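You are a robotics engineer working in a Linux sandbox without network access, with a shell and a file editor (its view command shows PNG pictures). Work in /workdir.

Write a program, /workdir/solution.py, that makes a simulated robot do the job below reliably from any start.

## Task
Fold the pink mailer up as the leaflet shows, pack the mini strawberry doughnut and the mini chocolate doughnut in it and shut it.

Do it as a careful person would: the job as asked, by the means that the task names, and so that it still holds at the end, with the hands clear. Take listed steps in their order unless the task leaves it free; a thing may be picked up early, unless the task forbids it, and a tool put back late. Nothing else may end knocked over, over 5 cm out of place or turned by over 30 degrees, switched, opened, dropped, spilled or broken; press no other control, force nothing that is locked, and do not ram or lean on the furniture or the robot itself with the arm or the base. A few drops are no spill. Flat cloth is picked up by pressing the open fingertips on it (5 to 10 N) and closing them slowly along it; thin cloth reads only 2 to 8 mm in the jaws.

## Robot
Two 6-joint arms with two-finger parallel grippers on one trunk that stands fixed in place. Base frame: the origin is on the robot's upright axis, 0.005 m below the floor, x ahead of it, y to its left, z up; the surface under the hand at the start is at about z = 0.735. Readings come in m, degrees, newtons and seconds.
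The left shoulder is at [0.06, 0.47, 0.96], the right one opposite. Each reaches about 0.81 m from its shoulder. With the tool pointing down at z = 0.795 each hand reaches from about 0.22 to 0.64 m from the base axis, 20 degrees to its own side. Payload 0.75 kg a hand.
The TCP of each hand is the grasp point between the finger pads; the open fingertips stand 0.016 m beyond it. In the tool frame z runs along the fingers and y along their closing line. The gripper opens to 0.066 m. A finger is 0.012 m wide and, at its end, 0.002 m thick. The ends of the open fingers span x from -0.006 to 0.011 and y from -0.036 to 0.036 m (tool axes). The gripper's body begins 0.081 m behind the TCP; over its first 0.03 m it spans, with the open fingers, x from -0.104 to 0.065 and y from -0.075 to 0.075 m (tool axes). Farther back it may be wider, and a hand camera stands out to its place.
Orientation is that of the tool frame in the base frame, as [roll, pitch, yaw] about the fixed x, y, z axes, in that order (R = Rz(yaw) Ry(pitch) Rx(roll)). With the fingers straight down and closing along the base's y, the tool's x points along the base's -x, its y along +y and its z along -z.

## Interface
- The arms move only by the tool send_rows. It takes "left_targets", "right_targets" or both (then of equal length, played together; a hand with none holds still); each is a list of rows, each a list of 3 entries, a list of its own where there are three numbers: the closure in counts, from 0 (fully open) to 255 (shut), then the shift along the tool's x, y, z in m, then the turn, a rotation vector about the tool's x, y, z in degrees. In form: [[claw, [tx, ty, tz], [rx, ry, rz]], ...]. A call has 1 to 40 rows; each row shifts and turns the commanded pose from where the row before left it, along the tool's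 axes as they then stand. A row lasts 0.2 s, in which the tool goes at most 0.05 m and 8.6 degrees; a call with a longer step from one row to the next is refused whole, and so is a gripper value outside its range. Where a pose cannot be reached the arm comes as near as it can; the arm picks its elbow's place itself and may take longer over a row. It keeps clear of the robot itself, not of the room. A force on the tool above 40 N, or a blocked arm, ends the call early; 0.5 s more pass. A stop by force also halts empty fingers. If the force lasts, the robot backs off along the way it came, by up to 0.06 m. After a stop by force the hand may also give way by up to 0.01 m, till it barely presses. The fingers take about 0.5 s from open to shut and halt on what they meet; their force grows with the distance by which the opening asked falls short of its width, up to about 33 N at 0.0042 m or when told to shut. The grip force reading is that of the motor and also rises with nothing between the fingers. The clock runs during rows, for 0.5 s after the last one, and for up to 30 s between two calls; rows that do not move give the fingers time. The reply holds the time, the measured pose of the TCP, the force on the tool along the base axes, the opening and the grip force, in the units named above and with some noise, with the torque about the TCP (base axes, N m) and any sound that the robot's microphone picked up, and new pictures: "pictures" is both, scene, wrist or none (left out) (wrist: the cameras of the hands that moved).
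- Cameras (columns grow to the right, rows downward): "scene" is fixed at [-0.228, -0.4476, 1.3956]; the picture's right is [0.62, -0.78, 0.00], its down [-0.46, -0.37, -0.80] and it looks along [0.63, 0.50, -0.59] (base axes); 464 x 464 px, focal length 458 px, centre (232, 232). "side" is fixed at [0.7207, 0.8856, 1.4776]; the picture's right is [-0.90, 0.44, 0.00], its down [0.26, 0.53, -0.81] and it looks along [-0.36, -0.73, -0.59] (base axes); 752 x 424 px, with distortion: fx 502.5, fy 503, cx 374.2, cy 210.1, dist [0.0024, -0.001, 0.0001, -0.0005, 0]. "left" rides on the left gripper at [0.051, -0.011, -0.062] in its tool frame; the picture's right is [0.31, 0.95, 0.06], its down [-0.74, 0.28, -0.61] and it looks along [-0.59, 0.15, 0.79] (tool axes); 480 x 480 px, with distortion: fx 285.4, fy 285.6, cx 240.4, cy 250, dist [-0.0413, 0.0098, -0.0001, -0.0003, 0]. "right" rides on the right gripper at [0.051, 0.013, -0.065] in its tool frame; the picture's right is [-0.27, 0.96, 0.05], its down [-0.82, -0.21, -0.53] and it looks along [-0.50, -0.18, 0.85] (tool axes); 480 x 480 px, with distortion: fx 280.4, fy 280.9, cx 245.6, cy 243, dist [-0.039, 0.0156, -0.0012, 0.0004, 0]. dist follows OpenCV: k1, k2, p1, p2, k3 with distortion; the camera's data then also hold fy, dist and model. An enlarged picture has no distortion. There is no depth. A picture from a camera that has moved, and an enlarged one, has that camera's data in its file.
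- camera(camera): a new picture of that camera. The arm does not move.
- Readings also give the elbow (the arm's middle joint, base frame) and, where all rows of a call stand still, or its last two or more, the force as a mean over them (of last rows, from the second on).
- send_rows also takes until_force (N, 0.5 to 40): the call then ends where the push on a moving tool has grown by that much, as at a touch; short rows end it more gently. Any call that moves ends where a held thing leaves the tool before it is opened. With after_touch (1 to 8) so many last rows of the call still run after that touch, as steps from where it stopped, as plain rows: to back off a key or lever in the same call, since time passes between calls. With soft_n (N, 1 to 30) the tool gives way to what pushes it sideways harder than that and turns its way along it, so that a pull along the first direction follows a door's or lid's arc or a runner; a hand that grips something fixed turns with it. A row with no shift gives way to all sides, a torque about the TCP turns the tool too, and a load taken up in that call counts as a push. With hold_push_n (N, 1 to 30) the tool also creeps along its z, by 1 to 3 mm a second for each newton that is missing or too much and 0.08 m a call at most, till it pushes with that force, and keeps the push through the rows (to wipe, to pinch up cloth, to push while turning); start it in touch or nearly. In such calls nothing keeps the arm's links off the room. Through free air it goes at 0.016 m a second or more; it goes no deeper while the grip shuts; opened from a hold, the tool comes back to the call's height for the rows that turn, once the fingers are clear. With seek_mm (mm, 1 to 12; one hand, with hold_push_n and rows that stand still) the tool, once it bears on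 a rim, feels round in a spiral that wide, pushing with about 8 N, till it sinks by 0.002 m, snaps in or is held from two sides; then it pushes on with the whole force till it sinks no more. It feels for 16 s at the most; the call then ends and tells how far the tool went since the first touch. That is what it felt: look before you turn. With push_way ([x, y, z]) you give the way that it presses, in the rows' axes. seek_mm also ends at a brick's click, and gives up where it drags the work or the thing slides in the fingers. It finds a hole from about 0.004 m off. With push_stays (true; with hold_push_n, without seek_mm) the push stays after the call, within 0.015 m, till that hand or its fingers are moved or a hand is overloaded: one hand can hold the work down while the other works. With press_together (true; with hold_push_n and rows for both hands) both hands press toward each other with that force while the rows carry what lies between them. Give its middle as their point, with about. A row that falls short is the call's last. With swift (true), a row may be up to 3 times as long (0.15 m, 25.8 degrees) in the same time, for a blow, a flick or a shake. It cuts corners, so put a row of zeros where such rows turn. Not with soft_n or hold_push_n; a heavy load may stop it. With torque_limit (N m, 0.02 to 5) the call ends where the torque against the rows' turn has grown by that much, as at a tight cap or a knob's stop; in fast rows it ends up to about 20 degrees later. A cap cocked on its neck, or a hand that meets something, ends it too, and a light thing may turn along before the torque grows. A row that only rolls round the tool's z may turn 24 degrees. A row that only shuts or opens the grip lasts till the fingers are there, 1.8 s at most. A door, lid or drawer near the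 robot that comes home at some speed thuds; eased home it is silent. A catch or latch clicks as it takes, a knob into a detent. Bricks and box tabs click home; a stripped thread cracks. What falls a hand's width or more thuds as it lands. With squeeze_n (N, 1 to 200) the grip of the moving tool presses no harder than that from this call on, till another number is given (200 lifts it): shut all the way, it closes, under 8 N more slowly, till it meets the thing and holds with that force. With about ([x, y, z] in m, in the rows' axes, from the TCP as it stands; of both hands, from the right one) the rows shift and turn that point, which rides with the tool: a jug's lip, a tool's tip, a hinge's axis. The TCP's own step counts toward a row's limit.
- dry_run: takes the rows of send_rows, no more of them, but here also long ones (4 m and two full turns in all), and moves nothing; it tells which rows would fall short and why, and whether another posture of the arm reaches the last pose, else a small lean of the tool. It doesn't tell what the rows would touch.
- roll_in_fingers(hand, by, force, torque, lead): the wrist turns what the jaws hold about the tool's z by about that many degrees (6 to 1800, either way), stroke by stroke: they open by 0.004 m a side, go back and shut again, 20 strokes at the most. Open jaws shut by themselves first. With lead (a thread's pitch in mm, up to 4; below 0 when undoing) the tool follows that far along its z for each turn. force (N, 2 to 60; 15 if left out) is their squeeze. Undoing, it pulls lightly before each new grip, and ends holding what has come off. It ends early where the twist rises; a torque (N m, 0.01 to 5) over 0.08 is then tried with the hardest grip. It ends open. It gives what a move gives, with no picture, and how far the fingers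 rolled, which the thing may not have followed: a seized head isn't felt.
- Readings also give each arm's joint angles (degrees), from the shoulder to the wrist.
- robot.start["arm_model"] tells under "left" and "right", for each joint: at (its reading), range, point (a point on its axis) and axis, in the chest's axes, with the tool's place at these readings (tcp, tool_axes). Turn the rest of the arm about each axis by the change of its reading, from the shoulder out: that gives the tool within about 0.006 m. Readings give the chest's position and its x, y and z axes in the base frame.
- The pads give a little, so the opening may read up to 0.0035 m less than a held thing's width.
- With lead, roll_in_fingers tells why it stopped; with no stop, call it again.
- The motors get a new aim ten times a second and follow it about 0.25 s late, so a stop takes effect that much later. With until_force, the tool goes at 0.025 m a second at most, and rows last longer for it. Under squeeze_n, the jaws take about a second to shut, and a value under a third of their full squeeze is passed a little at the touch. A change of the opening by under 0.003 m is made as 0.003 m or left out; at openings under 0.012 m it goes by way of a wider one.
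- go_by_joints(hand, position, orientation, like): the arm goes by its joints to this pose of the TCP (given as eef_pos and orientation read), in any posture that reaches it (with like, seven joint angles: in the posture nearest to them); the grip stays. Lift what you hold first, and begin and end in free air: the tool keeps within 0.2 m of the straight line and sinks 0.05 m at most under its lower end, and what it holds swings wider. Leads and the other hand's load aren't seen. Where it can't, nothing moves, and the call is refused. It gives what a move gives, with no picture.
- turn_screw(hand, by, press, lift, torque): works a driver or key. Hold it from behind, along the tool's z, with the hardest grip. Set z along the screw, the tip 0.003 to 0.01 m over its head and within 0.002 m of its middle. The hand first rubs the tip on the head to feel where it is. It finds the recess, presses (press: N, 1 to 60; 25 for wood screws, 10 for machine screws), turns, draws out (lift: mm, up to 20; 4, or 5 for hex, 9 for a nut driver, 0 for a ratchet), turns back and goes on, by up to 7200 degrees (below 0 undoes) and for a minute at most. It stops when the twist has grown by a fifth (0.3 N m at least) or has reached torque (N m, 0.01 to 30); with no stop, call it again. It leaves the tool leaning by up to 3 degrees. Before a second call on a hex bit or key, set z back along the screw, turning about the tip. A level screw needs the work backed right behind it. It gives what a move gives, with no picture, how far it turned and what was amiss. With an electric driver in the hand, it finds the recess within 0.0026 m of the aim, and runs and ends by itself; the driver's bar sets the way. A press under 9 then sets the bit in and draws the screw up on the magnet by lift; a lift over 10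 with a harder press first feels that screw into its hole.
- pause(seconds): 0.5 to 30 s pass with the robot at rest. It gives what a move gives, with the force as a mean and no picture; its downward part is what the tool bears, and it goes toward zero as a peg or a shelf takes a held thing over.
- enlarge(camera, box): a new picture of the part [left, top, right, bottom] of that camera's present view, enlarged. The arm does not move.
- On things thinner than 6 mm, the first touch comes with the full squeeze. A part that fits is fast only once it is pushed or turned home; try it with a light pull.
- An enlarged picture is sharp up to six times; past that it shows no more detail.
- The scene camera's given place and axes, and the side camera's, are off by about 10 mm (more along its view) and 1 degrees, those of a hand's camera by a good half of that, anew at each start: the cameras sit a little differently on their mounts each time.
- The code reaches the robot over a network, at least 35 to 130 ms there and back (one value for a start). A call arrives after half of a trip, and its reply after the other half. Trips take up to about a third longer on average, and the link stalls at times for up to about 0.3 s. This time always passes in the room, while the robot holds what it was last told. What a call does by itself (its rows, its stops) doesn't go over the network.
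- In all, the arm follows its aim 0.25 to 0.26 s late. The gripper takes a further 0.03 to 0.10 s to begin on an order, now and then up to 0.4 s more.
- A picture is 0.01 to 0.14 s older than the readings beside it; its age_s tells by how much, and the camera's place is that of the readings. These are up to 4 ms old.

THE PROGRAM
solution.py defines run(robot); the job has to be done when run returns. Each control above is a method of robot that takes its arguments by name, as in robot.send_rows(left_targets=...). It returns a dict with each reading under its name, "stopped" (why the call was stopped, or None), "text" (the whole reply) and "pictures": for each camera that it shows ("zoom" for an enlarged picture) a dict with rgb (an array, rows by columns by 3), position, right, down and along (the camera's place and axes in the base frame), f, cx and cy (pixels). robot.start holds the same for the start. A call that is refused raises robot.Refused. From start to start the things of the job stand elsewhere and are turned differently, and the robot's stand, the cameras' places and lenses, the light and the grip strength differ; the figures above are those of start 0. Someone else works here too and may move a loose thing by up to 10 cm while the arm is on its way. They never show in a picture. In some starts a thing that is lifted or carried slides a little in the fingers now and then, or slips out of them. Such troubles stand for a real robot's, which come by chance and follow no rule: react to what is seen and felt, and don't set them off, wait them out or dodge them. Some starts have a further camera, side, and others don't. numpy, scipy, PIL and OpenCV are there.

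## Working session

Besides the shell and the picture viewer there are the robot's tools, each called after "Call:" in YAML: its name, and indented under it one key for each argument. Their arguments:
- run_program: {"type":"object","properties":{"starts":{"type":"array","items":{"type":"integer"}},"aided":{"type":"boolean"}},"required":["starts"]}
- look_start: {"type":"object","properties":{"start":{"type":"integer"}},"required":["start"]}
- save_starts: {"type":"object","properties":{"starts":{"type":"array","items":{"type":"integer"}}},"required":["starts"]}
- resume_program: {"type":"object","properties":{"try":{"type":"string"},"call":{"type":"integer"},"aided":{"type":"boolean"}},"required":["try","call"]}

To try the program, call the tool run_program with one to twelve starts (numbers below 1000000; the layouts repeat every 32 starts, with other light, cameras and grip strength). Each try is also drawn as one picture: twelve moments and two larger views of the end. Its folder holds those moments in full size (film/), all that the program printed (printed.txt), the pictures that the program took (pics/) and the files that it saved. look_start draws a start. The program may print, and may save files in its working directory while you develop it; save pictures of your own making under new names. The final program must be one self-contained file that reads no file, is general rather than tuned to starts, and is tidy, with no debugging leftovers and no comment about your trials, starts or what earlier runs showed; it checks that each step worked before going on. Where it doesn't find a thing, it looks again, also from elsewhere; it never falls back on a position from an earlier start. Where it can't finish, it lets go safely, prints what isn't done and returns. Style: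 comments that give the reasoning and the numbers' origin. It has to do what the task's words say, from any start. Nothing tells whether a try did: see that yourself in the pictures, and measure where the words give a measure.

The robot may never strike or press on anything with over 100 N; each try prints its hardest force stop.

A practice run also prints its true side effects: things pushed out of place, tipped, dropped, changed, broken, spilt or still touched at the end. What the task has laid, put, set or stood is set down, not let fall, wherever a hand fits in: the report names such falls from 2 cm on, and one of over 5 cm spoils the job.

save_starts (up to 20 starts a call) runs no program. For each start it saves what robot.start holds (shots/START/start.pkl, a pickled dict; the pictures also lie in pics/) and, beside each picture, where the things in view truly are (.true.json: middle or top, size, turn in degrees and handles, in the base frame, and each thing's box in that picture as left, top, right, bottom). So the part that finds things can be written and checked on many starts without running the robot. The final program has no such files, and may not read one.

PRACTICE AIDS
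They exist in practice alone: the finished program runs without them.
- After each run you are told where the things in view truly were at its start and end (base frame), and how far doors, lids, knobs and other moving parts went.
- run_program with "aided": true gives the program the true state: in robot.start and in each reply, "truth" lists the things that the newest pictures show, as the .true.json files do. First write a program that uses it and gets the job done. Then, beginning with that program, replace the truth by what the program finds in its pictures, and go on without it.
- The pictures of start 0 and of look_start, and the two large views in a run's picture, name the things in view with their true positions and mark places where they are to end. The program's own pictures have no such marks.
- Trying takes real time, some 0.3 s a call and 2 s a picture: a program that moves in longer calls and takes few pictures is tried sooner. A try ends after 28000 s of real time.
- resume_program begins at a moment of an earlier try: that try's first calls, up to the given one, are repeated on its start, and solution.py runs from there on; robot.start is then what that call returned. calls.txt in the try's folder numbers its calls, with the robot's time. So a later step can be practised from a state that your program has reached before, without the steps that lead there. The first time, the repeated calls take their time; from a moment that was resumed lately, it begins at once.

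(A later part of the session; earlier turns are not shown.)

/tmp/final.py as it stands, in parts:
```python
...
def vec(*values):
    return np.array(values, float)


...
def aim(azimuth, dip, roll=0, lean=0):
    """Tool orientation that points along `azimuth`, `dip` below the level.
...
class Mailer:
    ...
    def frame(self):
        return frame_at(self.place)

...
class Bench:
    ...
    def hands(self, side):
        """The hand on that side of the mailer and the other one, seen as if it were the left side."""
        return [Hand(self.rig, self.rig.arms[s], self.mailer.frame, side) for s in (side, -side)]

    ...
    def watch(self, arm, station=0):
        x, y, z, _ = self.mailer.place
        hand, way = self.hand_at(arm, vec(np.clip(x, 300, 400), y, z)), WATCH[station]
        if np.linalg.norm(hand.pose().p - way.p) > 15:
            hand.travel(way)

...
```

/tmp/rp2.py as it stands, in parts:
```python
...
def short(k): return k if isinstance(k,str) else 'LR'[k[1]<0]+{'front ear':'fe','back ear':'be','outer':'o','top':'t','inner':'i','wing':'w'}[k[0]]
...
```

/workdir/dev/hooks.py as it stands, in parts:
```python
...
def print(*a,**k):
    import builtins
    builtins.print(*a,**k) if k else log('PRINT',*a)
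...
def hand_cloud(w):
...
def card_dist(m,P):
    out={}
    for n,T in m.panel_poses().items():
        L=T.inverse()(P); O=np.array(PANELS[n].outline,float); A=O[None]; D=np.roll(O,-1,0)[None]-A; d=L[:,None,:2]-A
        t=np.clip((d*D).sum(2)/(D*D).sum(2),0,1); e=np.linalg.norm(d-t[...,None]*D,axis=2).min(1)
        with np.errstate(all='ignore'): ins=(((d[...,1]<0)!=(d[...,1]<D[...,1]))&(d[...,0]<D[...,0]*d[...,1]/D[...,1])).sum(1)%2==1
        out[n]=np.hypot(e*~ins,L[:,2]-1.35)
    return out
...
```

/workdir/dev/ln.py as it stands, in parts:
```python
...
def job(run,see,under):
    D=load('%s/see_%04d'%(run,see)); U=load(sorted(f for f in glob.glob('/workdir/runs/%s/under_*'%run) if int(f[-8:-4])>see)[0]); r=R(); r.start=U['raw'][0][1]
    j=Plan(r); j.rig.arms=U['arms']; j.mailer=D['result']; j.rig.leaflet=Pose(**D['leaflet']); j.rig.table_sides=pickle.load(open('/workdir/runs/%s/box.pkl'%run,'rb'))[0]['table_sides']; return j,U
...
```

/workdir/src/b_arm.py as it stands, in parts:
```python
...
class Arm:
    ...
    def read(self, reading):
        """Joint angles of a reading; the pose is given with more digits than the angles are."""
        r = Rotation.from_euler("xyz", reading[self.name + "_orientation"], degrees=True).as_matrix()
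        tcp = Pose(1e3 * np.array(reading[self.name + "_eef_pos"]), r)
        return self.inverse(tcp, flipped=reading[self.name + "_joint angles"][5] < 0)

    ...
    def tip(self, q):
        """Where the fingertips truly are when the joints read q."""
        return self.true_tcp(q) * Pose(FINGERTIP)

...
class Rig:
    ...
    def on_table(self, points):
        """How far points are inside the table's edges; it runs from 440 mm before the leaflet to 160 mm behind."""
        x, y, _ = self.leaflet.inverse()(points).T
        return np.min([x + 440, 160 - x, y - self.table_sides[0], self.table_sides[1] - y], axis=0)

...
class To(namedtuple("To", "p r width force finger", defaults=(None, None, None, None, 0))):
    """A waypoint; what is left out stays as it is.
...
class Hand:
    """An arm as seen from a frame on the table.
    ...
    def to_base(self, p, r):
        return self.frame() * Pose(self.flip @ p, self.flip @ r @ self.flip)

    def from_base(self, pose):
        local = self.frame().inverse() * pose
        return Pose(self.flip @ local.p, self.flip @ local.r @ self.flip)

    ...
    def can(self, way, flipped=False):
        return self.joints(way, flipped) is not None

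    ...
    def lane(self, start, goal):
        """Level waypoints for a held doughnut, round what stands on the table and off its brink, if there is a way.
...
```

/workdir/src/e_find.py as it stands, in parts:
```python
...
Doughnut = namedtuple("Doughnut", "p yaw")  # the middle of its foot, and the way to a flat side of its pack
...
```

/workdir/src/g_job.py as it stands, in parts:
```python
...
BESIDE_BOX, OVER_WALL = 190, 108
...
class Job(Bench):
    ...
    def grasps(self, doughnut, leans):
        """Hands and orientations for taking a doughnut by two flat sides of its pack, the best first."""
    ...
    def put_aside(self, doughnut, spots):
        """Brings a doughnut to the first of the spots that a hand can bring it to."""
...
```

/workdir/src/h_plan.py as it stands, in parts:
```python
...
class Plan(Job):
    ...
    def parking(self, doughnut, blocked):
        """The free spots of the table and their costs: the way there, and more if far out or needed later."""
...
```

View /workdir/runs/075_start150/film.png

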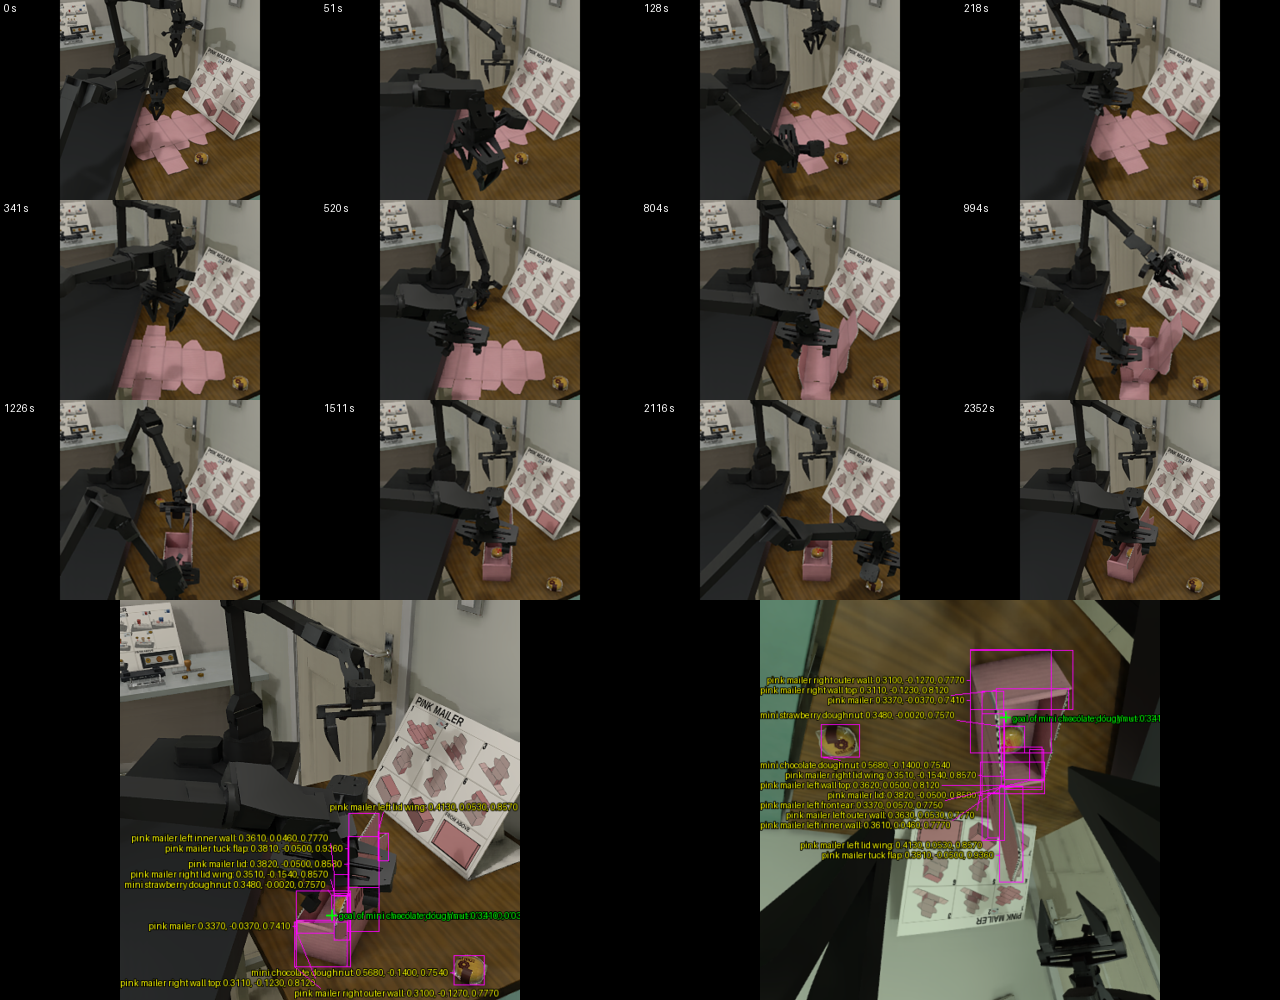

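```bash
cd /workdir; cat src/b_arm.py; cat dev/ln.py; ls runs/075_start150/ | grep see_ | tail -5
```

```text
# ---------------------------------------------------------------- arms

# Link sizes, from robot.start["arm_model"].
UPPER_ARM = vec(59.55, 0, 300)
FOREARM, WRIST_TO_TCP = 300.0, 200.0
ELBOW_STRAIGHT = np.arctan2(UPPER_ARM[0], UPPER_ARM[2])
# The joints' ranges, less a margin for the offsets that commands are given.
Q_LOW = np.radians([-170, -100, 15, -170, -100, -170])
Q_HIGH = np.radians([170, 68, 175, 170, 123, 170])
FINGERTIP = vec(2.1, 0, 16)  # the middle between the finger ends, in the tool frame
OPEN = 66.0
# The joints give way like springs (N mm per radian), so a force is had by aiming beyond.
JOINT_STIFFNESS = 1e3 * vec(100, 265, 227, 25, 80, 10)

# The hand as boxes, from the fingertips: rail, camera, bracket, body and wrist.
HAND_BOXES = np.array([((-27, 23), (-75, 75), (-127, -97)), ((42, 63), (-22, 22), (-97, -77)),
                       ((-114, -62), (-25, 25), (-160, -110)), ((-37, 33), (-35, 35), (-236, -127))], float)
HAND_POINTS = np.vstack([np.stack(np.meshgrid(*[np.linspace(*span, 4) for span in box]), -1).reshape(-1, 3)
                         for box in HAND_BOXES] + [np.zeros(3)])
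# The hand camera's place, from the fingertips, and the middle of the part of its view that the fingers leave free.
CAMERA, SIGHT = vec(49, 0, -80), vec(-0.42, 0, 0.9)
# The plate that carries the arms overhangs the table: its front, underside and top.
PLATE_FRONT, PLATE_LOW, PLATE_TOP = 168, 785, 833

# Ways round an obstacle for the left hand, shortest first.
DETOURS = sorted((vec(*d) for d in product((0, -60, -120, 60), (0, 70, 140), (0, 50, 110))), key=np.linalg.norm)

Step = namedtuple("Step", "q width force")


class Arm:
    """Kinematics of one arm, its errors, and what it was last told."""

    def __init__(self, name, reading):
        self.name = name
        self.side = 1 if name == "left" else -1
        self.shoulder = vec(60, 470 * self.side, 960.2)
        self.q_error = np.zeros(6)  # true joint angles less the read ones
        self.base_error = np.zeros(3)
        self.camera_error = np.zeros(6)
        self.colour_counts = None  # how often each colour has shown in this hand's pictures, on and beside the mailer
        self.palette = None  # for each colour, how likely it is the mailer's
        self.now = Step(self.read(reading), 1e3 * reading[name + "_width"], np.zeros(3))
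        self.loaded = False  # whether it holds a doughnut
        self.command = self.now.q
        self.last_moved = self.now.q
        self.heading = np.zeros(6)  # the way in which each joint last moved

    def links(self, q):
        """The pose of each link at its joint, then that of the TCP."""
        waist = Pose(self.shoulder, spin(Z, q[0]))
        upper = waist * Pose(r=spin(Y, q[1]))
        elbow = upper * Pose(UPPER_ARM, spin(Y, q[2]))
        forearm = elbow * Pose(FOREARM * Z, spin(Z, q[3]))
        wrist = forearm * Pose(r=spin(Y, q[4]))
        flange = wrist * Pose(r=spin(Z, q[5]))
        return waist, upper, elbow, forearm, wrist, flange, flange * Pose(WRIST_TO_TCP * Z)

    def tcp(self, q):
        return self.links(q)[-1]

    def inverse(self, tcp, flipped=False):
        """Joint angles for a TCP pose, with the wrist bent the usual way or flipped."""
        w = tcp.p - WRIST_TO_TCP * tcp.r[:, 2] - self.shoulder
        upper = np.linalg.norm(UPPER_ARM)
        far = min(np.linalg.norm(w), upper + FOREARM - 0.01)
        slope = np.arctan2(np.hypot(w[0], w[1]), w[2])
        q0 = np.arctan2(w[1], w[0])
        q1 = slope - np.arccos((upper**2 + far**2 - FOREARM**2) / (2 * upper * far)) - ELBOW_STRAIGHT
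        q2 = slope + np.arccos((FOREARM**2 + far**2 - upper**2) / (2 * FOREARM * far)) - q1
        m = (spin(Z, q0) @ spin(Y, q1 + q2)).T @ tcp.r
        q3, q4, q5 = np.arctan2(m[1, 2], m[0, 2]), np.arccos(min(m[2, 2], 1)), np.arctan2(m[2, 1], -m[2, 0])
        if flipped:
            q3, q4, q5 = q3 - np.copysign(np.pi, q3), -q4, q5 - np.copysign(np.pi, q5)
        return vec(q0, q1, q2, q3, q4, q5)

    def read(self, reading):
        """Joint angles of a reading; the pose is given with more digits than the angles are."""
        r = Rotation.from_euler("xyz", reading[self.name + "_orientation"], degrees=True).as_matrix()
        tcp = Pose(1e3 * np.array(reading[self.name + "_eef_pos"]), r)
        return self.inverse(tcp, flipped=reading[self.name + "_joint angles"][5] < 0)

    def as_read(self, q):
        d, m = np.degrees(q), -self.side
        return [m * d[0], d[1], 0.0, d[2], m * d[3], d[4], m * d[5]]

    def true_tcp(self, q):
        return Pose(self.base_error) * self.tcp(q + self.q_error)

    def tip(self, q):
        """Where the fingertips truly are when the joints read q."""
        return self.true_tcp(q) * Pose(FINGERTIP)

    def solve(self, tip, flipped=False):
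        tcp = Pose(-self.base_error) * tip * Pose(-FINGERTIP)
        q = self.inverse(tcp, flipped) - self.q_error
        if (q < Q_LOW).any() or (q > Q_HIGH).any():
            raise Trouble(f"the {self.name} hand cannot reach {tip.p.round()} (joints {np.degrees(q).round()})")
        return q

    def between(self, start, goal, stride=1):
        """Even steps of the joints, each short enough for `stride` rows."""
        count = 1 + int(np.abs(goal - start).max() / np.radians(10 * stride))
        while True:
            qs = np.linspace(start, goal, count + 1)
            tcps = [self.tcp(q) for q in qs]
            excess = max(max(np.linalg.norm(b.p - a.p) / 25, np.linalg.norm(turn_between(a.r, b.r)) / 5.5)
                         for a, b in zip(tcps, tcps[1:])) / stride
            if excess < 1:
                return qs[1:]
            count = 1 + int(count * excess)

    def joint_torques(self, links, point, force, joints=6):
        axes = (Z, Y, Y, Z, Y, Z)
        return vec(*[np.cross(point - link.p, force) @ link.r @ axis * (j < joints)
                     for j, (link, axis) in enumerate(zip(links, axes))])

    def aim_for(self, step):
        """The joint command under which the arm comes to rest at step.q, pushing with step.force."""
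        q, links = step.q, self.links(step.q)
        # Each link's mass (kg) and its centre; they give the sag and the load-dependent friction.
        masses = ((1, 0.79, (20, 0, 226)), (2, 0.32, (0, 0, 106)), (3, 0.41, (0, 0, -49)),
                  (4, 0.2, (0, 0, 70)), (5, 0.6, (-25, 0, 110)))
        weight = 1e-3 * sum(self.joint_torques(links, links[k](c), -9.81 * m * Z, k + 1) for k, m, c in masses)
        sag = vec(0, 0.172, 0.15, 0.5, 0, 0) * weight
        friction = vec(0.17, 0.55 + 0.068 * abs(weight[1]), 0.45, 0.24, 0.26, 0.2)
        change = q - self.last_moved
        moves = (np.abs(change) > 1e-3) | (change * self.heading > 0)
        self.heading = np.where(moves, np.sign(change), self.heading)
        self.last_moved = np.where(moves, q, self.last_moved)
        push = self.joint_torques(links, links[-1](FINGERTIP), step.force) / JOINT_STIFFNESS
        return q + np.radians(friction * self.heading - sag) + push

    def row(self, step):
        """The row that leads from the last command to this step."""
        before = self.tcp(self.command)
        self.command, self.now = self.aim_for(step), step
        after = self.tcp(self.command)
        closure = float(np.clip(255 * (1 - step.width / OPEN), 0, 255))
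        return [closure, (1e-3 * (after.p - before.p) @ before.r).tolist(), turn_between(before.r, after.r).tolist()]


def adjoin(q, other):
    """Whether the joints get from one pose to a near one without one of them having to swing round."""
    return np.abs(q - other).max() < 1


def hand_gap(tip, width, points, empty=False):
    """How far a hand, with its tapering fingers and what may be between them, keeps from the points."""
    half = width / 2
    fingers = [((-x, x), (-y, y), z) for x, y, z in (
        (9 if empty else max(half, 9), half + 6, (-25, 0)), (19, half + 20, (-60, -25)), (28, half + 28, (-97, -60)))]
    boxes, local = np.vstack([HAND_BOXES, fingers]), tip.inverse()(points)[:, None]
    return np.maximum(boxes[..., 0] - local, local - boxes[..., 1]).max(2).min()


def plate_gap(points):
    return np.maximum(points[:, 0] - PLATE_FRONT, points[:, 2] - PLATE_TOP).min()


def leaflet_gap(leaflet, points):
    """How far points are from the leaflet, an A3 sheet that leans back by 27 degrees."""
    x, y, z = leaflet.inverse()(points).T
    return np.max([0.45 * z - 0.89 * x, np.abs(y) - 210, z - 265], axis=0)


class Rig:
    """Plays joint paths on the robot. things() gives the table's height and points on what stands on it."""

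    def __init__(self, robot, things):
        self.robot = robot
        self.reading = robot.start
        self.arms = {1: Arm("left", robot.start), -1: Arm("right", robot.start)}
        self.leaflet = self.table_sides = None
        self.things = things

    def room(self, arm, q):
        """How far a hand keeps from the leaflet and from the robot's plate.

        The robot itself refuses to come within about 10 mm of its plate, going by its readings.
        """
        true, read = arm.tip(q)(HAND_POINTS), arm.tcp(q)(HAND_POINTS + FINGERTIP)
        gap = min(plate_gap(true), plate_gap(read) - 9)
        return min(gap, leaflet_gap(self.leaflet, true).min()) if self.leaflet else gap

    def on_table(self, points):
        """How far points are inside the table's edges; it runs from 440 mm before the leaflet to 160 mm behind."""
        x, y, _ = self.leaflet.inverse()(points).T
        return np.min([x + 440, 160 - x, y - self.table_sides[0], self.table_sides[1] - y], axis=0)

    def obstacles(self, arm):
        """The table's height, and points on the things and on the other hand."""
        table, points = self.things()
        other = self.arms[-arm.side]
        return table, np.vstack([points, other.tip(other.now.q)(HAND_POINTS)])

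    def clearance(self, arm, width, empty=False):
        """A function of the joint angles: how far the hand then keeps from everything."""
        table, points = self.obstacles(arm)

        def gap(q):
            tip = arm.tip(q)
            return min(self.room(arm, q), hand_gap(tip, width, points, empty), tip(HAND_POINTS)[:, 2].min() - table)

        return gap

    def route(self, arm, goal, width):
        """Joint angles that lead to the goal 20 mm clear of everything, by the shortest detour that is needed."""
        start, gap = arm.now.q, self.clearance(arm, width)
        needed, best = min(20, gap(start) - 3, gap(goal) - 3), (-np.inf, None)
        for offset, share in product(DETOURS, (0.5, 0.2, 0.8)):
            via = start + share * (goal - start)
            try:
                via = arm.solve(Pose(offset * (1, arm.side, 1)) * arm.tip(via), via[4] < 0) if offset.any() else via
            except Trouble:
                continue
            qs, least = np.vstack([arm.between(start, via, 2), arm.between(via, goal, 2)]), np.inf
            for q in qs:
                least = min(least, gap(q))
                if least <= best[0]:
                    break
            else:
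                best = least, via
            if best[0] >= needed:
                break
        return np.vstack([arm.between(start, best[1]), arm.between(best[1], goal)])

    def call(self, control, **arguments):
        try:
            self.reading = control(**arguments)
        except self.robot.Refused as refusal:
            raise Trouble(f"a move was refused: {refusal}") from None

    def sync(self, arm):
        """Rows are relative and their errors add up; an absolute move makes the command known again."""
        tcp = arm.tcp(arm.command)
        self.call(self.robot.go_by_joints, hand=arm.name, position=(1e-3 * tcp.p).tolist(),
                  orientation=Rotation.from_matrix(tcp.r).as_euler("xyz", degrees=True).tolist(),
                  like=arm.as_read(arm.command))

    def play(self, paths, **options):
        """paths: {arm: steps}. One more row at the end lets the joints arrive."""
        done, count = 0, 1 + max(len(path) for path in paths.values())
        while done < count:
            batch = range(done, min(done + 40, count))
            rows = {arm.name + "_targets": [arm.row(path[min(i, len(path) - 1)]) for i in batch]
                    for arm, path in paths.items()}
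            self.call(self.robot.send_rows, **rows, **options)
            text, stopped = self.reading["text"], self.reading["stopped"]
            if not stopped and "out of reach" not in text:
                done = batch.stop
                continue
            for arm in paths:
                arm.command = arm.read(self.reading)
                arm.now = Step(arm.command, arm.now.width, np.zeros(3))
                self.sync(arm)
            # Card that brushes both fingers counts as held, so it may "leave the tool" harmlessly.
            row = re.search(r"stopped in row (\d+).*left the tool", text)
            if not row:
                raise Trouble(f"a move was cut short: {stopped or 'out of reach'}")
            for arm in paths:
                if arm.loaded:
                    arm.loaded = False
                    raise Trouble("a doughnut has slipped out")
            done += int(row.group(1))

    def width(self, arm):
        return 1e3 * self.reading[arm.name + "_width"]


class To(namedtuple("To", "p r width force finger", defaults=(None, None, None, None, 0))):
    """A waypoint; what is left out stays as it is.

    p is the middle between the fingertips, or with finger = +1 or -1 the end of the pad
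    on that side of the tool's y. force is what the hand is to push with.
    """

    def middle(self, r, width):
        return vec(*self.p) - r[:, 1] * self.finger * width / 2

    def moved(self, offset):
        return self._replace(p=vec(*self.p) + offset)

    def back(self, distance, width=None):
        """The same pose drawn back along the fingers, without the push."""
        return self._replace(p=vec(*self.p) - distance * self.r[:, 2], force=NO_FORCE,
                             width=self.width if width is None else width)


def sighting(target, azimuth, dip, distance, roll=0, lean=0):
    """The waypoint from which the hand camera sees a point from that far."""
    r = aim(azimuth, dip, roll, lean)
    return To(vec(*target) - r @ (CAMERA + distance * SIGHT), r, OPEN)


class Hand:
    """An arm as seen from a frame on the table.

    With mirror = -1 the frame's y is turned round, so that a move written for the left
    side of the mailer serves the right side too.
    """

    def __init__(self, rig, arm, frame, mirror):
        self.rig, self.arm, self.frame = rig, arm, frame
        self.flip = np.diag([1.0, mirror, 1.0])

    def to_base(self, p, r):
        return self.frame() * Pose(self.flip @ p, self.flip @ r @ self.flip)

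    def from_base(self, pose):
        local = self.frame().inverse() * pose
        return Pose(self.flip @ local.p, self.flip @ local.r @ self.flip)

    def pose(self):
        return self.from_base(self.arm.tip(self.arm.now.q))

    def measured(self):
        return self.from_base(self.arm.tip(self.arm.read(self.rig.reading)))

    def solve(self, p, r, flipped, margin=-3):
        tip = self.to_base(p, r)
        q = self.arm.solve(tip, flipped)
        if self.rig.room(self.arm, q) < margin:
            raise Trouble(f"the {self.arm.name} hand has no room at {tip.p.round()}")
        return q

    def gap(self, way):
        """How far the empty hand keeps from everything at a waypoint."""
        return self.rig.clearance(self.arm, way.width, True)(self.solve(way.middle(way.r, way.width), way.r, False))

    def joints(self, way, flipped=False):
        """The joint angles for a waypoint if the hand reaches it with some room to spare, else None."""
        try:
            q = self.solve(way.middle(way.r, way.width or 0), way.r, flipped, margin=6)
        except Trouble:
            return None
        return q if np.all((q > Q_LOW + 0.03) & (q < Q_HIGH - 0.03)) and abs(q[4]) > 0.2 else None

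    def can(self, way, flipped=False):
        return self.joints(way, flipped) is not None

    def path(self, ways, pace):
        """Steps along straight lines through the waypoints, `pace` mm a row at most."""
        last, here, steps = self.arm.now, self.pose(), []
        for way in ways:
            r = here.r if way.r is None else way.r
            width = last.width if way.width is None else way.width
            p = here.p if way.p is None else way.middle(r, width)
            force = last.force if way.force is None else self.frame().r @ self.flip @ way.force
            swing = turn_between(here.r, r)
            count = int(np.ceil(max(1, np.linalg.norm(p - here.p) / pace, np.linalg.norm(swing) / 5,
                                    np.linalg.norm(force - last.force) / 6,
                                    abs(way.finger * (width - last.width)) / 6)))
            q = last.q
            for t in np.arange(1, count + 1) / count:
                between = here.r @ Rotation.from_rotvec(t * swing, degrees=True).as_matrix()
                q, before = self.solve(here.p + t * (p - here.p), between, q[4] < 0), q
                if not adjoin(q, before):
                    raise Trouble(f"the {self.arm.name} wrist would have to flip over")
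                steps.append(Step(q, last.width + t * (width - last.width), last.force + t * (force - last.force)))
            last, here = steps[-1], Pose(p, r)
        return steps

    def move(self, *ways, pace=8, dwell=0.0, **options):
        steps = self.path(ways, pace)
        self.rig.play({self.arm: steps + steps[-1:] * round(dwell / 0.2)}, **options)

    def move_to_first(self, places, pace, **options):
        """Goes straight to the first of the places that it can get to, if there is one."""
        for place in places:
            try:
                steps = self.path([To(place)], pace)
            except Trouble:
                continue
            self.rig.play({self.arm: steps}, **options)
            return

    def travel(self, way, flipped=False):
        """Goes through free air, with all joints turning evenly."""
        start = self.arm.now
        width = start.width if way.width is None else way.width
        goal = self.solve(way.middle(way.r, width), way.r, flipped)
        steps = [Step(q, width, np.zeros(3)) for q in self.rig.route(self.arm, goal, max(width, self.width()))]
        if flipped != (start.q[4] < 0):
            # Rows cannot tell the two bends of the wrist apart, so the straight wrist is passed by an absolute move.
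            self.rig.play({self.arm: [start] + [step for step in steps if step.q[4] * np.sign(goal[4]) < -0.2]})
            steps = [step for step in steps if step.q[4] * np.sign(goal[4]) > 0.2] or steps[-1:]
            self.arm.row(steps[0])
            self.rig.sync(self.arm)
        self.rig.play({self.arm: steps})
        self.rig.sync(self.arm)

    def lane(self, start, goal):
        """Level waypoints for a held doughnut, round what stands on the table and off its brink, if there is a way.

        This is an A* search in steps of 25 mm and 15 degrees, which are checked half way too. It keeps
        12 mm of room unless it starts with less, and every mm that is missing from 35 costs 5 mm of way.
        """
        def way(node):
            return To(start.p + (*node[:2], 0), turn(Z, node[2]) @ start.r)

        def gap(node):
            return hand_gap(self.to_base(*way(node)[:2]), 54, points)

        (_, points), last = self.rig.obstacles(self.arm), self.joints(goal)
        seen, queue = {}, [(0, 0, gap((0, 0, 0)), [(0, 0, 0)])]
        while queue and len(seen) < 4000 and last is not None:
            _, cost, room_before, nodes = heappop(queue)
            node, before = nodes[-1], nodes[-2:][0]
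            if node in seen:
                continue
            here, room = way(node), min(gap(node), gap(np.add(node, before) / 2))
            if room < min(12, room_before - 1):
                continue
            q = seen[node] = self.joints(here)
            if q is None or not adjoin(q, seen[before]):
                continue
            brink = self.rig.on_table(self.arm.tip(q).p)
            if brink < 10:
                continue
            left = np.linalg.norm(goal.p - here.p) + np.linalg.norm(turn_between(here.r, goal.r))
            if left < 26 and adjoin(q, last):
                return [way(node) for node in nodes] + [goal]
            cost += max(5 * (35 - room), 8 * (15 - self.rig.room(self.arm, q)), 2 * (70 - brink), 0)
            for step in product((-25, 0, 25), (-25, 0, 25), (-15, 0, 15)):
                total = cost + np.linalg.norm(step)
                heappush(queue, (total + 2 * left, total, room, nodes + [tuple(np.add(node, step))]))
        return []

    def in_place(self):
        """The hand is normally within 7 mm of its aim; more means that it is blocked or has slipped off."""
        return np.linalg.norm(self.measured().p - self.pose().p) < 10

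    def check_place(self):
        if not self.in_place():
            raise Trouble(f"the {self.arm.name} hand is blocked or has slipped off")

    def shift(self, offset, **options):
        self.move(To(force=NO_FORCE), To(self.pose().p + offset), **options)

    def width(self):
        return self.rig.width(self.arm)
exec(open('/workdir/dev/env.py').read())
exec(open('/workdir/dev/hooks.py').read().split('class Proxy')[0]); import builtins; print=builtins.print
class R: pass
def job(run,see,under):
    D=load('%s/see_%04d'%(run,see)); U=load(sorted(f for f in glob.glob('/workdir/runs/%s/under_*'%run) if int(f[-8:-4])>see)[0]); r=R(); r.start=U['raw'][0][1]
    j=Plan(r); j.rig.arms=U['arms']; j.mailer=D['result']; j.rig.leaflet=Pose(**D['leaflet']); j.rig.table_sides=pickle.load(open('/workdir/runs/%s/box.pkl'%run,'rb'))[0]['table_sides']; return j,U
if __name__=='__main__':
  for run,see,yaw in(('074_start98',506,90),('074_start110',int(sys.argv[1]),105)):
    j,U=job(run,see,0); d=Doughnut(U['near'],yaw); print(run,d,j.mailer.place)
    for hand,r in j.grasps(d,[15])[:8]:
        pose = hand.from_base(j.hands(hand.arm.side)[0].to_base(vec(-15, 155, 18), aim(-90, 90, 90, 15)))
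        lane=hand.lane(To(18*Z,r),To(pose.p,pose.r))
        if lane: break
    for w in lane:
        T=hand.to_base(w.p,w.r); P,N=hand_cloud(50); cd=card_dist(j.mailer,T(P)); n=min(cd,key=lambda n:cd[n].min())
        print(T.p.round(),'cam dir',T.r[:,0].round(2),'z',T.r[:,2].round(2),'gap %.0f'%hand.gap(w._replace(width=54)),short(n),'%.0f'%cd[n].min(),N[cd[n].argmin()])
see_0622.pkl
see_0640.pkl
see_0682.pkl
see_0684.pkl
see_0692.pkl
```

```bash
cd /workdir; cat dev/env.py | head -60; cat > dev/ln3.py <<'E'
import sys
src=open('/workdir/dev/ln.py').read().split("if __name__")[0]
exec(src)
j,U=job('075_start150',692,0)
print(j.mailer.place, j.rig.leaflet.p, j.rig.leaflet.r[:,0], j.rig.table_sides)
for y in range(-420,0,20):
    print(y,' '.join('%4.0f'%j.rig.on_table(vec(x,y,740)) for x in range(250,700,30)))
d=Doughnut(U['near'],78)
print(d)
import time
for hand,r in j.grasps(d,[15])[:8]:
    pose = hand.from_base(j.hands(hand.arm.side)[0].to_base(vec(-15, BESIDE_BOX, 18), aim(-90, 90, 90, 15)))
    t=time.time();lane=hand.lane(To(18*Z,r),To(pose.p,pose.r)); print(hand.arm.name,len(lane),hand.can(To(pose.p,pose.r)),time.time()-t)
E
OMP_NUM_THREADS=1 python3 dev/ln3.py
```

```text
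import sys,glob,pickle,time,json
for f in sorted(glob.glob('/workdir/src/[a-y]_*.py')): exec(compile(open(f).read(),f,'exec'))
np.set_printoptions(suppress=True,linewidth=200,precision=2)
def draw(m,v,sc=1,inner=True):
    im=cv2.resize(np.clip(v.rgb*1.2,0,255).astype('u1'),None,fx=sc,fy=sc); e=expected_edges(m,v,inner); f=find_edges(v,e,2)[1]
    for p,k in zip(e.pixel,f): cv2.circle(im,tuple(((p+.5)*sc).astype(int).tolist()),1,(0,255,0) if k else (0,80,255),-1)
    return im
def show(ims,cols=4,size=None,out='/workdir/pics/m.png'):
    if size: ims=[cv2.resize(i,(size,size*i.shape[0]//i.shape[1]),interpolation=cv2.INTER_AREA) for i in ims]
    ims=list(ims)+[ims[0]*0]*(-len(ims)%cols); cv2.imwrite(out,np.vstack([np.hstack(ims[i:i+cols]) for i in range(0,len(ims),cols)])[...,::-1])
def load_cal(run,verbose=False):
    D=pickle.load(open(f'/workdir/runs/{run}/cal.pkl','rb')); A={1:Arm('left',D['start']),-1:Arm('right',D['start'])}
    V={k:[View(A[s],r) for s,r in D[k]] for k in('survey','cal','nut')}; T={t['name']:t for k in V for s,r in D[k] for t in r['truth']}
    m=find_blank(V['survey'],730); M={}; S=[]
    for v in V['survey']+V['cal']:
        mm=fit(m,[v],unknowns(v.nudge,15,15,15,4,4,4),(45,35,25,15,8,4,3)); s=support(m,[v]); S.append('%d/%.0f'%(len(mm[v].panel),100*s))
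        if s>.7: M.update(mm)
        v.nudge[:]=0
    calibrate(m,M)
    if verbose:
        print(run,m.place,T['pink mailer']['centre'],T['pink mailer']['foot_top_z'],*S); print(np.array([1.48*np.median(abs(misfit(m,v,e))) for v,e in M.items()]).round(1))
        for a in A.values(): print(np.degrees(a.q_error),a.base_error,a.camera_error)
    return m,V,T,A
def mk_mailer(d):
    if d is None: return None
    m=Mailer(d['place']); m.angles=dict(d['angles']); return m
def load(path):
    D=pickle.load(open(path if path[0]=='/' else '/workdir/runs/'+path+'.pkl','rb')); A={}
    for k,a in D['arms'].items(): A[k]=Arm.__new__(Arm); A[k].__dict__.update(a,now=Step(*a['now']))
    D['arms']=A; D['raw']=D['views']; D['views']=[View(A[s],r) for s,r in D['views']]
    for k in('prior','truth','result'): D[k]=mk_mailer(D.get(k))
    return D
[368.2 -35.3 739.8   1.4] [488.4 295.3 739.8] [0.8 0.5 0. ] (-460.0, 340.0)
-420 -141 -116  -90  -68  -84 -100 -116 -132 -147 -163 -179 -195 -211 -227 -243
-400 -131 -105  -80  -54  -67  -83  -99 -115 -130 -146 -162 -178 -194 -210 -226
-380 -120  -95  -69  -44  -50  -66  -82  -98 -114 -129 -145 -161 -177 -193 -209
-360 -109  -84  -59  -33  -33  -49  -65  -81  -97 -112 -128 -144 -160 -176 -192
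-340  -99  -73  -48  -23  -16  -32  -48  -64  -80  -95 -111 -127 -143 -159 -175
-320  -88  -63  -37  -12    1  -15  -31  -47  -63  -79  -94 -110 -126 -142 -158
-300  -78  -52  -27   -1   18    2  -14  -30  -46  -62  -77  -93 -109 -125 -141
-280  -67  -42  -16    9   35   19    3  -13  -29  -45  -60  -76  -92 -108 -124
-260  -56  -31   -6   20   45   36   20    4  -12  -28  -44  -59  -75  -91 -107
-240  -46  -20    5   30   56   53   37   21    5  -11  -27  -42  -58  -74  -90
-220  -35  -10   16   41   67   70   54   38   22    6  -10  -26  -41  -57  -73
-200  -25    1   26   52   77   87   71   55   39   23    7   -9  -24  -40  -56
-180  -14   11   37   62   88  104   88   72   56   40   24    8   -7  -23  -39
-160   -3   22   47   73   98  121  105   89   73   57   41   25    9   -6  -22
-140    7   33   58   83  109  134  122  106   90   74   58   42   26   11   -5
-120   18   43   69   94  120  145  139  123  107   91   75   59   43   27   12
-100   28   54   79  105  130  156  156  140  124  108   92   76   60   44   29
-80   39   64   90  115  141  166  173  157  141  125  109   93   77   61   46
-60   50   75  100  126  151  177  190  174  158  142  126  110   94   78   62
-40   60   86  111  136  162  187  207  191  175  159  143  127  111   95   79
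-20   71   96  122  147  172  198  223  208  192  176  160  144  128  112   96
Doughnut(p=array([ 573. , -142. ,  739.8]), yaw=78)
right 0 True 2.711758852005005
right 0 True 2.820350408554077
right 0 True 2.8561861515045166
right 0 True 2.944504976272583
right 0 True 2.832119941711426
right 0 True 2.79520583152771
```

```bash
cd /workdir; cat src/f_bench.py
```

```text
# ---------------------------------------------------------------- looking and letting go

TABLE_GUESS = 735  # from the robot's description; the true height comes with the calibration
# Views of the whole table from above the leaflet's top: fingertip place, azimuth and dip, for the left hand.
SURVEY = (((300, 260, 290), 0, 90), ((300, 170, 290), -20, 108), ((330, 200, 290), -50, 90), ((330, 400, 290), -30, 90))
WIDER_SURVEY = (((380, 330, 290), 30, 90), ((250, 150, 300), -20, 90), ((420, 300, 290), -90, 90))
# Views of the blank that between them turn every joint as far as the work will.
CALIBRATION = (((0, 60, 0), -90, 100, 330), ((0, 0, 0), -40, 85, 330), ((0, 100, 0), 0, 100, 260),
               ((60, 60, 0), -90, 85, 250, -90), ((40, 0, 0), -90, 55, 300, -90), ((30, 0, 0), -90, 65, 330),
               ((0, -80, 0), -90, 75, 260), ((0, 40, 0), -120, 75, 280), ((-30, 30, 0), -80, 60, 300, 90),
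               ((-20, 20, 0), -85, 30, 380, 90), ((40, 0, 0), -95, 30, 380, -90))
# Where a free hand waits and watches, and where else it looks from when that is not enough.
WATCH = (sighting((35, 0, 50), -78, 64, 390), sighting((35, 0, 50), -55, 75, 400), sighting((35, 0, 50), -95, 52, 380))


class Bench:
    """Knows where the things are, and keeps that up to date."""

    def __init__(self, robot):
        self.rig = Rig(robot, self.things)
        self.mailer = None
        self.place = self.side = None  # where the mailer is folded, and from which side its walls are
        self.sightings = 0  # on how many views the worse calibration of the two arms rests
        self.doughnuts = []  # those that still lie on the table
        self.at_work = set()  # the arms that are near the things

    def things(self):
        if not self.mailer:
            return TABLE_GUESS, np.zeros((0, 3))
        poses = list(self.mailer.panel_poses().values())
        card = [pose(np.insert(12 * np.argwhere(CHART[::12, ::12] == k) - 300, 2, 0, axis=1))
                for k, pose in enumerate(poses)]
        rims = [pose(EDGE_POINT[EDGE_PANEL == k][::3]) for k, pose in enumerate(poses)]
        packs = [doughnut.p + turn(Z, a) @ (30, 0, 22) for doughnut in self.doughnuts for a in range(0, 360, 45)]
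        table, points = self.mailer.place[2], np.vstack(card + rims + packs)
        return table, points[points[:, 2] > table + 6]

    def hands(self, side):
        """The hand on that side of the mailer and the other one, seen as if it were the left side."""
        return [Hand(self.rig, self.rig.arms[s], self.mailer.frame, side) for s in (side, -side)]

    def hand_at(self, arm, origin):
        """A hand seen from a point of the table, along the robot's axes, as if it were the left one."""
        return Hand(self.rig, arm, lambda: Pose(origin), arm.side)

    def picture(self, arm):
        return View(arm, {**self.rig.reading, **self.rig.robot.camera(camera=arm.name)})

    def survey(self, stations):
        """Pictures of the whole table. The first station keeps the hands apart, wherever they start."""
        hands, views = [self.hand_at(arm, TABLE_GUESS * Z) for arm in self.rig.arms.values()], []
        hands.sort(key=lambda hand: hand.pose().p[1])
        for place, azimuth, dip in stations:
            for hand in hands:
                hand.travel(To(place, aim(azimuth, dip), OPEN))
                views.append(self.picture(hand.arm))
        return views

    def find_and_calibrate(self, stations):
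        """Finds the blank and the leaflet, and uses the blank's known outline to calibrate both arms."""
        overview = self.survey(stations)
        self.mailer = find_blank(overview, TABLE_GUESS)
        self.rig.leaflet = find_leaflet(self.mailer, overview)
        views = list(overview)
        for arm in self.rig.arms.values():
            hand = self.hand_at(arm, self.mailer.frame()(BLANK_MIDDLE))
            for sight in CALIBRATION:
                way, low = sighting(*sight), sight[2] < 45
                if hand.can(way, low):
                    hand.travel(way, low)
                    views.append(self.picture(arm))
            self.hand_at(arm, TABLE_GUESS * Z).travel(To(SURVEY[-1][0], aim(*SURVEY[-1][1:])))
        self.sightings = calibrate(self.mailer, views)
        self.rig.leaflet = find_leaflet(self.mailer, overview)
        self.rig.table_sides = find_table_sides(overview, self.rig.leaflet)
        return overview

    def watch(self, arm, station=0):
        x, y, z, _ = self.mailer.place
        hand, way = self.hand_at(arm, vec(np.clip(x, 300, 400), y, z)), WATCH[station]
        if np.linalg.norm(hand.pose().p - way.p) > 15:
            hand.travel(way)

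    def approach(self, hand, way, flipped=False):
        """Brings a hand from where it watches to the start of its work."""
        hand.travel(way, flipped)
        self.at_work.add(hand.arm)

    def withdraw(self, hand, width=None):
        """Lets go, backs out along the fingers and goes to watch."""
        hand = self.hands(hand.arm.side)[0]
        hand.move(To(force=NO_FORCE), To(width=width), dwell=0.4)
        here = hand.pose()
        hand.move_to_first((here(-70 * Z), here(-30 * Z) + 40 * Z, here.p + 45 * Z), pace=12, squeeze_n=200)
        u, v, z = hand.pose().p
        hand.move_to_first(((min(u, 60), max(v, 230), max(z, 130)), (u, v, z + 60)), pace=25)
        self.at_work.discard(hand.arm)
        self.watch(hand.arm)

    def see(self, *unsure):
        """Measures the mailer's place and creases anew; the creases named may be far from what is expected."""
        views = []
        for station in range(len(WATCH)):
            for arm in self.rig.arms.values():
                if arm not in self.at_work:
                    self.watch(arm, station)
                    views.append(self.picture(arm))
            if refit(self.mailer, views, unsure):
                return
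        raise Trouble("the mailer is not seen as it should be")

    def see_unmoved(self):
        """Makes sure that a hand has found the mailer where it was aiming."""
        before = self.mailer.place.copy()
        self.see()
        if np.linalg.norm(self.mailer.place - before) > 18:
            raise Trouble("the mailer has moved")

    def find_doughnuts(self, count, overview=None):
        """The doughnuts that lie on the table."""
        if not count:
            return []
        for stations in (SURVEY, WIDER_SURVEY + SURVEY):
            spots = doughnut_spots(self.mailer, overview or self.survey(stations), self.rig.leaflet)
            found, overview = [], None
            for spot in spots[:count + 2]:
                doughnut = self.look_at_doughnut(spot)
                self.watch(self.nearer_arm(spot))
                if doughnut and all(np.linalg.norm(doughnut.p - other.p) > 40 for other in found):
                    found.append(doughnut)
                if len(found) == count:
                    return found
        raise Trouble("a doughnut is not found")

    def nearer_arm(self, point):
        return self.rig.arms[1 if point[1] > np.clip(self.mailer.place[1], -30, 30) else -1]

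    def look_at_doughnut(self, near):
        """Measures a doughnut from two sides; the hand stays above it."""
        hand, views = self.hand_at(self.nearer_arm(near), near), []
        for azimuth, dip in ((-20, 95), (-80, 95), (-20, 70), (-60, 70), (-40, 55)):
            way = sighting((0, 0, 16), azimuth, dip, 215)
            if len(views) < 2 and hand.can(way):
                hand.travel(way)
                views.append(self.picture(hand.arm))
        return measure_doughnut(views, near) if views else None

    def doughnut_under(self, hand, near):
        return measure_doughnut([self.picture(hand.arm)], near, least=0.2)

    def box_hand(self):
        """The hand that reaches into the box more easily."""
        return self.hands(1 if self.mailer.place[1] > 0 else -1)[0]

    def look_inside(self):
        """The doughnuts that lie in the open box."""
        hand, found = self.box_hand(), []
        self.approach(hand, sighting((-5, 0, 18), -90, 100, 230, lean=16))
        view = self.picture(hand.arm)
        self.at_work.discard(hand.arm)
        self.watch(hand.arm)
        for v in (33, -33, 0):
            doughnut = measure_doughnut([view], self.mailer.frame()((0, v, CARD)), lack_of_blue, 0.25)
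            if doughnut and all(np.linalg.norm(doughnut.p - other.p) > 40 for other in found):
                found.append(doughnut)
        return found
```

```bash
cd /workdir; cat dev/pk.py; ls dev; cat dev/mock.py | head -80
```

```text
exec(open('/workdir/dev/mock.py').read())
import builtins
# packing of one doughnut from anywhere round the box
def log(*a): ev.append(' '.join(map(str,a)))
BOX=dict(front=90,back=90,**{}); 
def boxed(place,work):
    j=mock_job(vec(*place[:2],730,place[2]),12,check=False); j.rig.leaflet=Pose((630,0,730)); j.rig.table_sides=(-400,400); j.place=vec(*work,730,0); j.side=1
    j.mailer.angles.update({k:90 for k in PANELS if k in('front','back') or (not isinstance(k,str) and k[0]!='wing')}); return j
def trial(place,work,uv,yaw):
    global ev; ev=[]
    j=boxed(place,work); W=[Doughnut(j.mailer.frame()((*uv,0)),yaw)]; inside=[-37*np.sign(uv[1])]; moves=[]
    j.look_inside=lambda:[Doughnut(j.mailer.frame()((0,v,0)),0) for v in inside]; j.packed=j.look_inside(); j.doughnuts=list(W)
    j.find_doughnuts=lambda n,o=None:list(W); j.look_again=lambda i:j.doughnuts.pop(i)
    pa=j.put_aside; pk=j.pack
    def put(d,sp):
        try: pa(d,sp)
        except Trouble as e: raise RuntimeError(str(e))
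        W[:]=j.doughnuts[-1:]; moves.append(1)
    def pack(d,v):
        r=pk(d,v)
        if r: inside.append(v); W.clear()
        return r
    j.put_aside=put; j.pack=pack
    try: j.pack_doughnuts()
    except (Trouble,RuntimeError) as e: return 'X',str(e),ev
    return str(len(moves)) if not ev else '!',None,ev
if __name__=='__main__':
    y=float(sys.argv[1]); yaw=float(sys.argv[2]); U=(-120,-80,-40,0,40,80,120,170,220); out=['y %d yaw %d u '%(y,yaw)+str(U)]; E=set()
    for v in (330,260,200,160,135,121,80,20):
        row=''
        for u in U:
            if abs(u)<75 and v<118: row+=' '; continue
            r=trial((362,y,0),(360,y),(u,v),yaw); row+=r[0]; E|=set(e[14:60] for e in r[2])
        out.append('%4d %s'%(v,row))
    builtins.print('\n'.join(out),list(E)[:6])
bad
band.py
cal.py
calfit.py
calmodel.py
dry.py
e1.py
e2.py
e3.py
e4.py
env.py
ev.py
fb.py
final
geom0.py
go
h1.py
h2.py
h3.py
h4.py
hooks.py
ins.py
kin.py
last
lay2.pkl
layouts.pkl
lg
lib0.py
lib1.py
lib2.py
ln.py
ln2.py
ln3.py
mc.py
mk
mock.py
mont.py
nuts.py
nuts2.py
outline.py
p32
pk.py
plan32.py
q.py
rf.py
rp.py
sc.py
sub.py
sweep.py
tilt.py
tk.py
top.py
v.py
vv.py
x.py
exec(open('/workdir/dev/env.py').read()); exec(compile(open('/workdir/dev/hooks.py').read(),'hooks','exec')); _out.append(sys.stdout)
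class Mock:
    Refused=RuntimeError
    def __init__(s,start=12,check=True): s.start=pickle.load(open(f'/workdir/shots/{start}/start.pkl','rb')); s.check=check; s.rows=0
    def send_rows(s,**kw):
        for k in('left_targets','right_targets'):
            for r in kw.get(k,[]):
                s.rows+=1
                if np.linalg.norm(r[1])>.05 or np.linalg.norm(r[2])>8.6: raise RuntimeError('long row %s'%r)
        return s.start
    def go_by_joints(s,**kw): return s.start
def where(e): return '<'.join('%s:%d'%(f.name,f.lineno) for f in traceback.extract_tb(e.__traceback__)[:0:-1] if 'g_job' in f.filename or 'f_bench' in f.filename or 'h_' in f.filename)+' '+str(e)
def mock_job(place,start=12,check=True):
    j=make_job(Mock(start,check)); j.mailer=Mailer(place)
    for a in j.rig.arms.values(): j.watch(a)
    return j
def steps(j,s):
    A=j.mailer.angles; F=j.mailer.frame
    return [lambda:j.fold_wall('front',s,137),lambda:j.fold_wall('back',s,137),lambda:A.update(back=68),
      *[lambda w=w,k=k:j.fold_ear(w,k,156) for k in(s,-s) for w in('back','front')],lambda:j.roll_side(-s),lambda:j.roll_side(s),lambda:(j.let_go(),j.square_up(s,10),j.seat_tabs(s)),
      lambda:j.pack(Doughnut(F()((120,280,0)),20),38),lambda:j.pack(Doughnut(F()((120,-280,0)),40),-28),lambda:j.fold_lid_edges(),lambda:j.close()]
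def try_steps(j,S):
    bad=[]
    for f in S:
        try: f()
        except (Trouble,RuntimeError) as e:
            bad.append(where(e)); j.at_work.clear(); r=j.rig.robot.send_rows; j.rig.robot.send_rows=lambda **k:j.rig.robot.start; o=_out[0]; _out[0]=open('/dev/null','w')
            for a in j.rig.arms.values(): j.watch(a)
            j.rig.robot.send_rows=r; _out[0]=o
    return bad
Hand.measured=Hand.pose; Hand.width=lambda s:max(s.arm.now.width,50 if sys._getframe(1).f_code.co_name!='travel' else 0)
```

```bash
cd /workdir; cat > dev/ln4.py <<'E'
import sys,traceback
src=open('/workdir/dev/ln.py').read().split("if __name__")[0]
exec(src)
def setup(run,see):
    j,U=job(run,see,0); j.place=vec(366,-30,j.mailer.place[2],0); j.side=1
    for a in j.rig.arms.values(): a.loaded=False
    log=[]
    def play(paths,**o):
        for arm,p in paths.items():
            P,N=hand_cloud(p[-1].width); best=(999,)
            for st in p:
                T=arm.tip(st.q); cd=card_dist(j.mailer,T(P)); n=min(cd,key=lambda n:cd[n].min())
                best=min(best,(round(cd[n].min()),short(n),N[cd[n].argmin()],tuple(T.p.round())))
            arm.now=p[-1]; arm.command=p[-1].q
            log.append((best,'<'.join('%s:%d'%(f.name,f.lineno) for f in traceback.extract_stack()[-2:-6:-1])))
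    j.rig.play=play; j.rig.sync=lambda a:None; Hand.width=lambda s:max(s.arm.now.width,50); j.doughnut_under=lambda h,n:Doughnut(n,0); j.see=lambda *a:None
    j.picture=lambda a:None
    return j,U,log
if __name__=='__main__':
  for yaw in(78,63,60):
    j,U,log=setup('075_start150',692); d=Doughnut(U['near'],yaw); j.watch(j.rig.arms[-1]); log.clear()
    spots, _ = j.parking(d, lambda points: np.linalg.norm(points - j.place[:3], axis=1) < 210)
    handy = j.mailer.frame()((60, -270, 0))
    j.put_aside(d,spots[np.argsort(np.linalg.norm(spots - handy, axis=1))[:60]])
    print(yaw,j.doughnuts)
    for l in log:
        if l[0][0]<30: print('  ',l)
E
OMP_NUM_THREADS=1 python3 dev/ln4.py
```

```text
Traceback (most recent call last):
  File "/workdir/dev/ln4.py", line 24, in <module>
    j.put_aside(d,spots[np.argsort(np.linalg.norm(spots - handy, axis=1))[:60]])
    ~~~~~~~~~~~^^^^^^^^^^^^^^^^^^^^^^^^^^^^^^^^^^^^^^^^^^^^^^^^^^^^^^^^^^^^^^^^^
  File "/workdir/src/g_job.py", line 377, in put_aside
    hand = self.carry(doughnut, roomy)
  File "/workdir/src/g_job.py", line 364, in carry
    self.pick(doughnut, hand, r)
    ~~~~~~~~~^^^^^^^^^^^^^^^^^^^
  File "/workdir/src/g_job.py", line 345, in pick
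    self.note('picked', hand)
    ^^^^^^^^^
AttributeError: 'Plan' object has no attribute 'note'
```

```bash
cd /workdir; sed -i 's/    j.picture=lambda a:None/    j.picture=lambda a:None; j.note=lambda *a:None/' dev/ln4.py; OMP_NUM_THREADS=1 python3 dev/ln4.py
```

```text
78 [Doughnut(p=array([ 390. , -250. ,  739.8]), yaw=-12.000000000000016)]
   ((20, 'Rw', 'cam', (436.0, -242.0, 758.0)), 'move:368<carry:366<put_aside:377<<module>:24')
63 [Doughnut(p=array([ 390. , -250. ,  739.8]), yaw=-26.999999999999993)]
   ((18, 'Rw', 'cam', (423.0, -242.0, 758.0)), 'move:368<carry:366<put_aside:377<<module>:24')
60 [Doughnut(p=array([ 390. , -250. ,  739.8]), yaw=-30.000000000000018)]
   ((15, 'Rw', 'rail', (506.0, -184.0, 758.0)), 'move:368<carry:366<put_aside:377<<module>:24')
```

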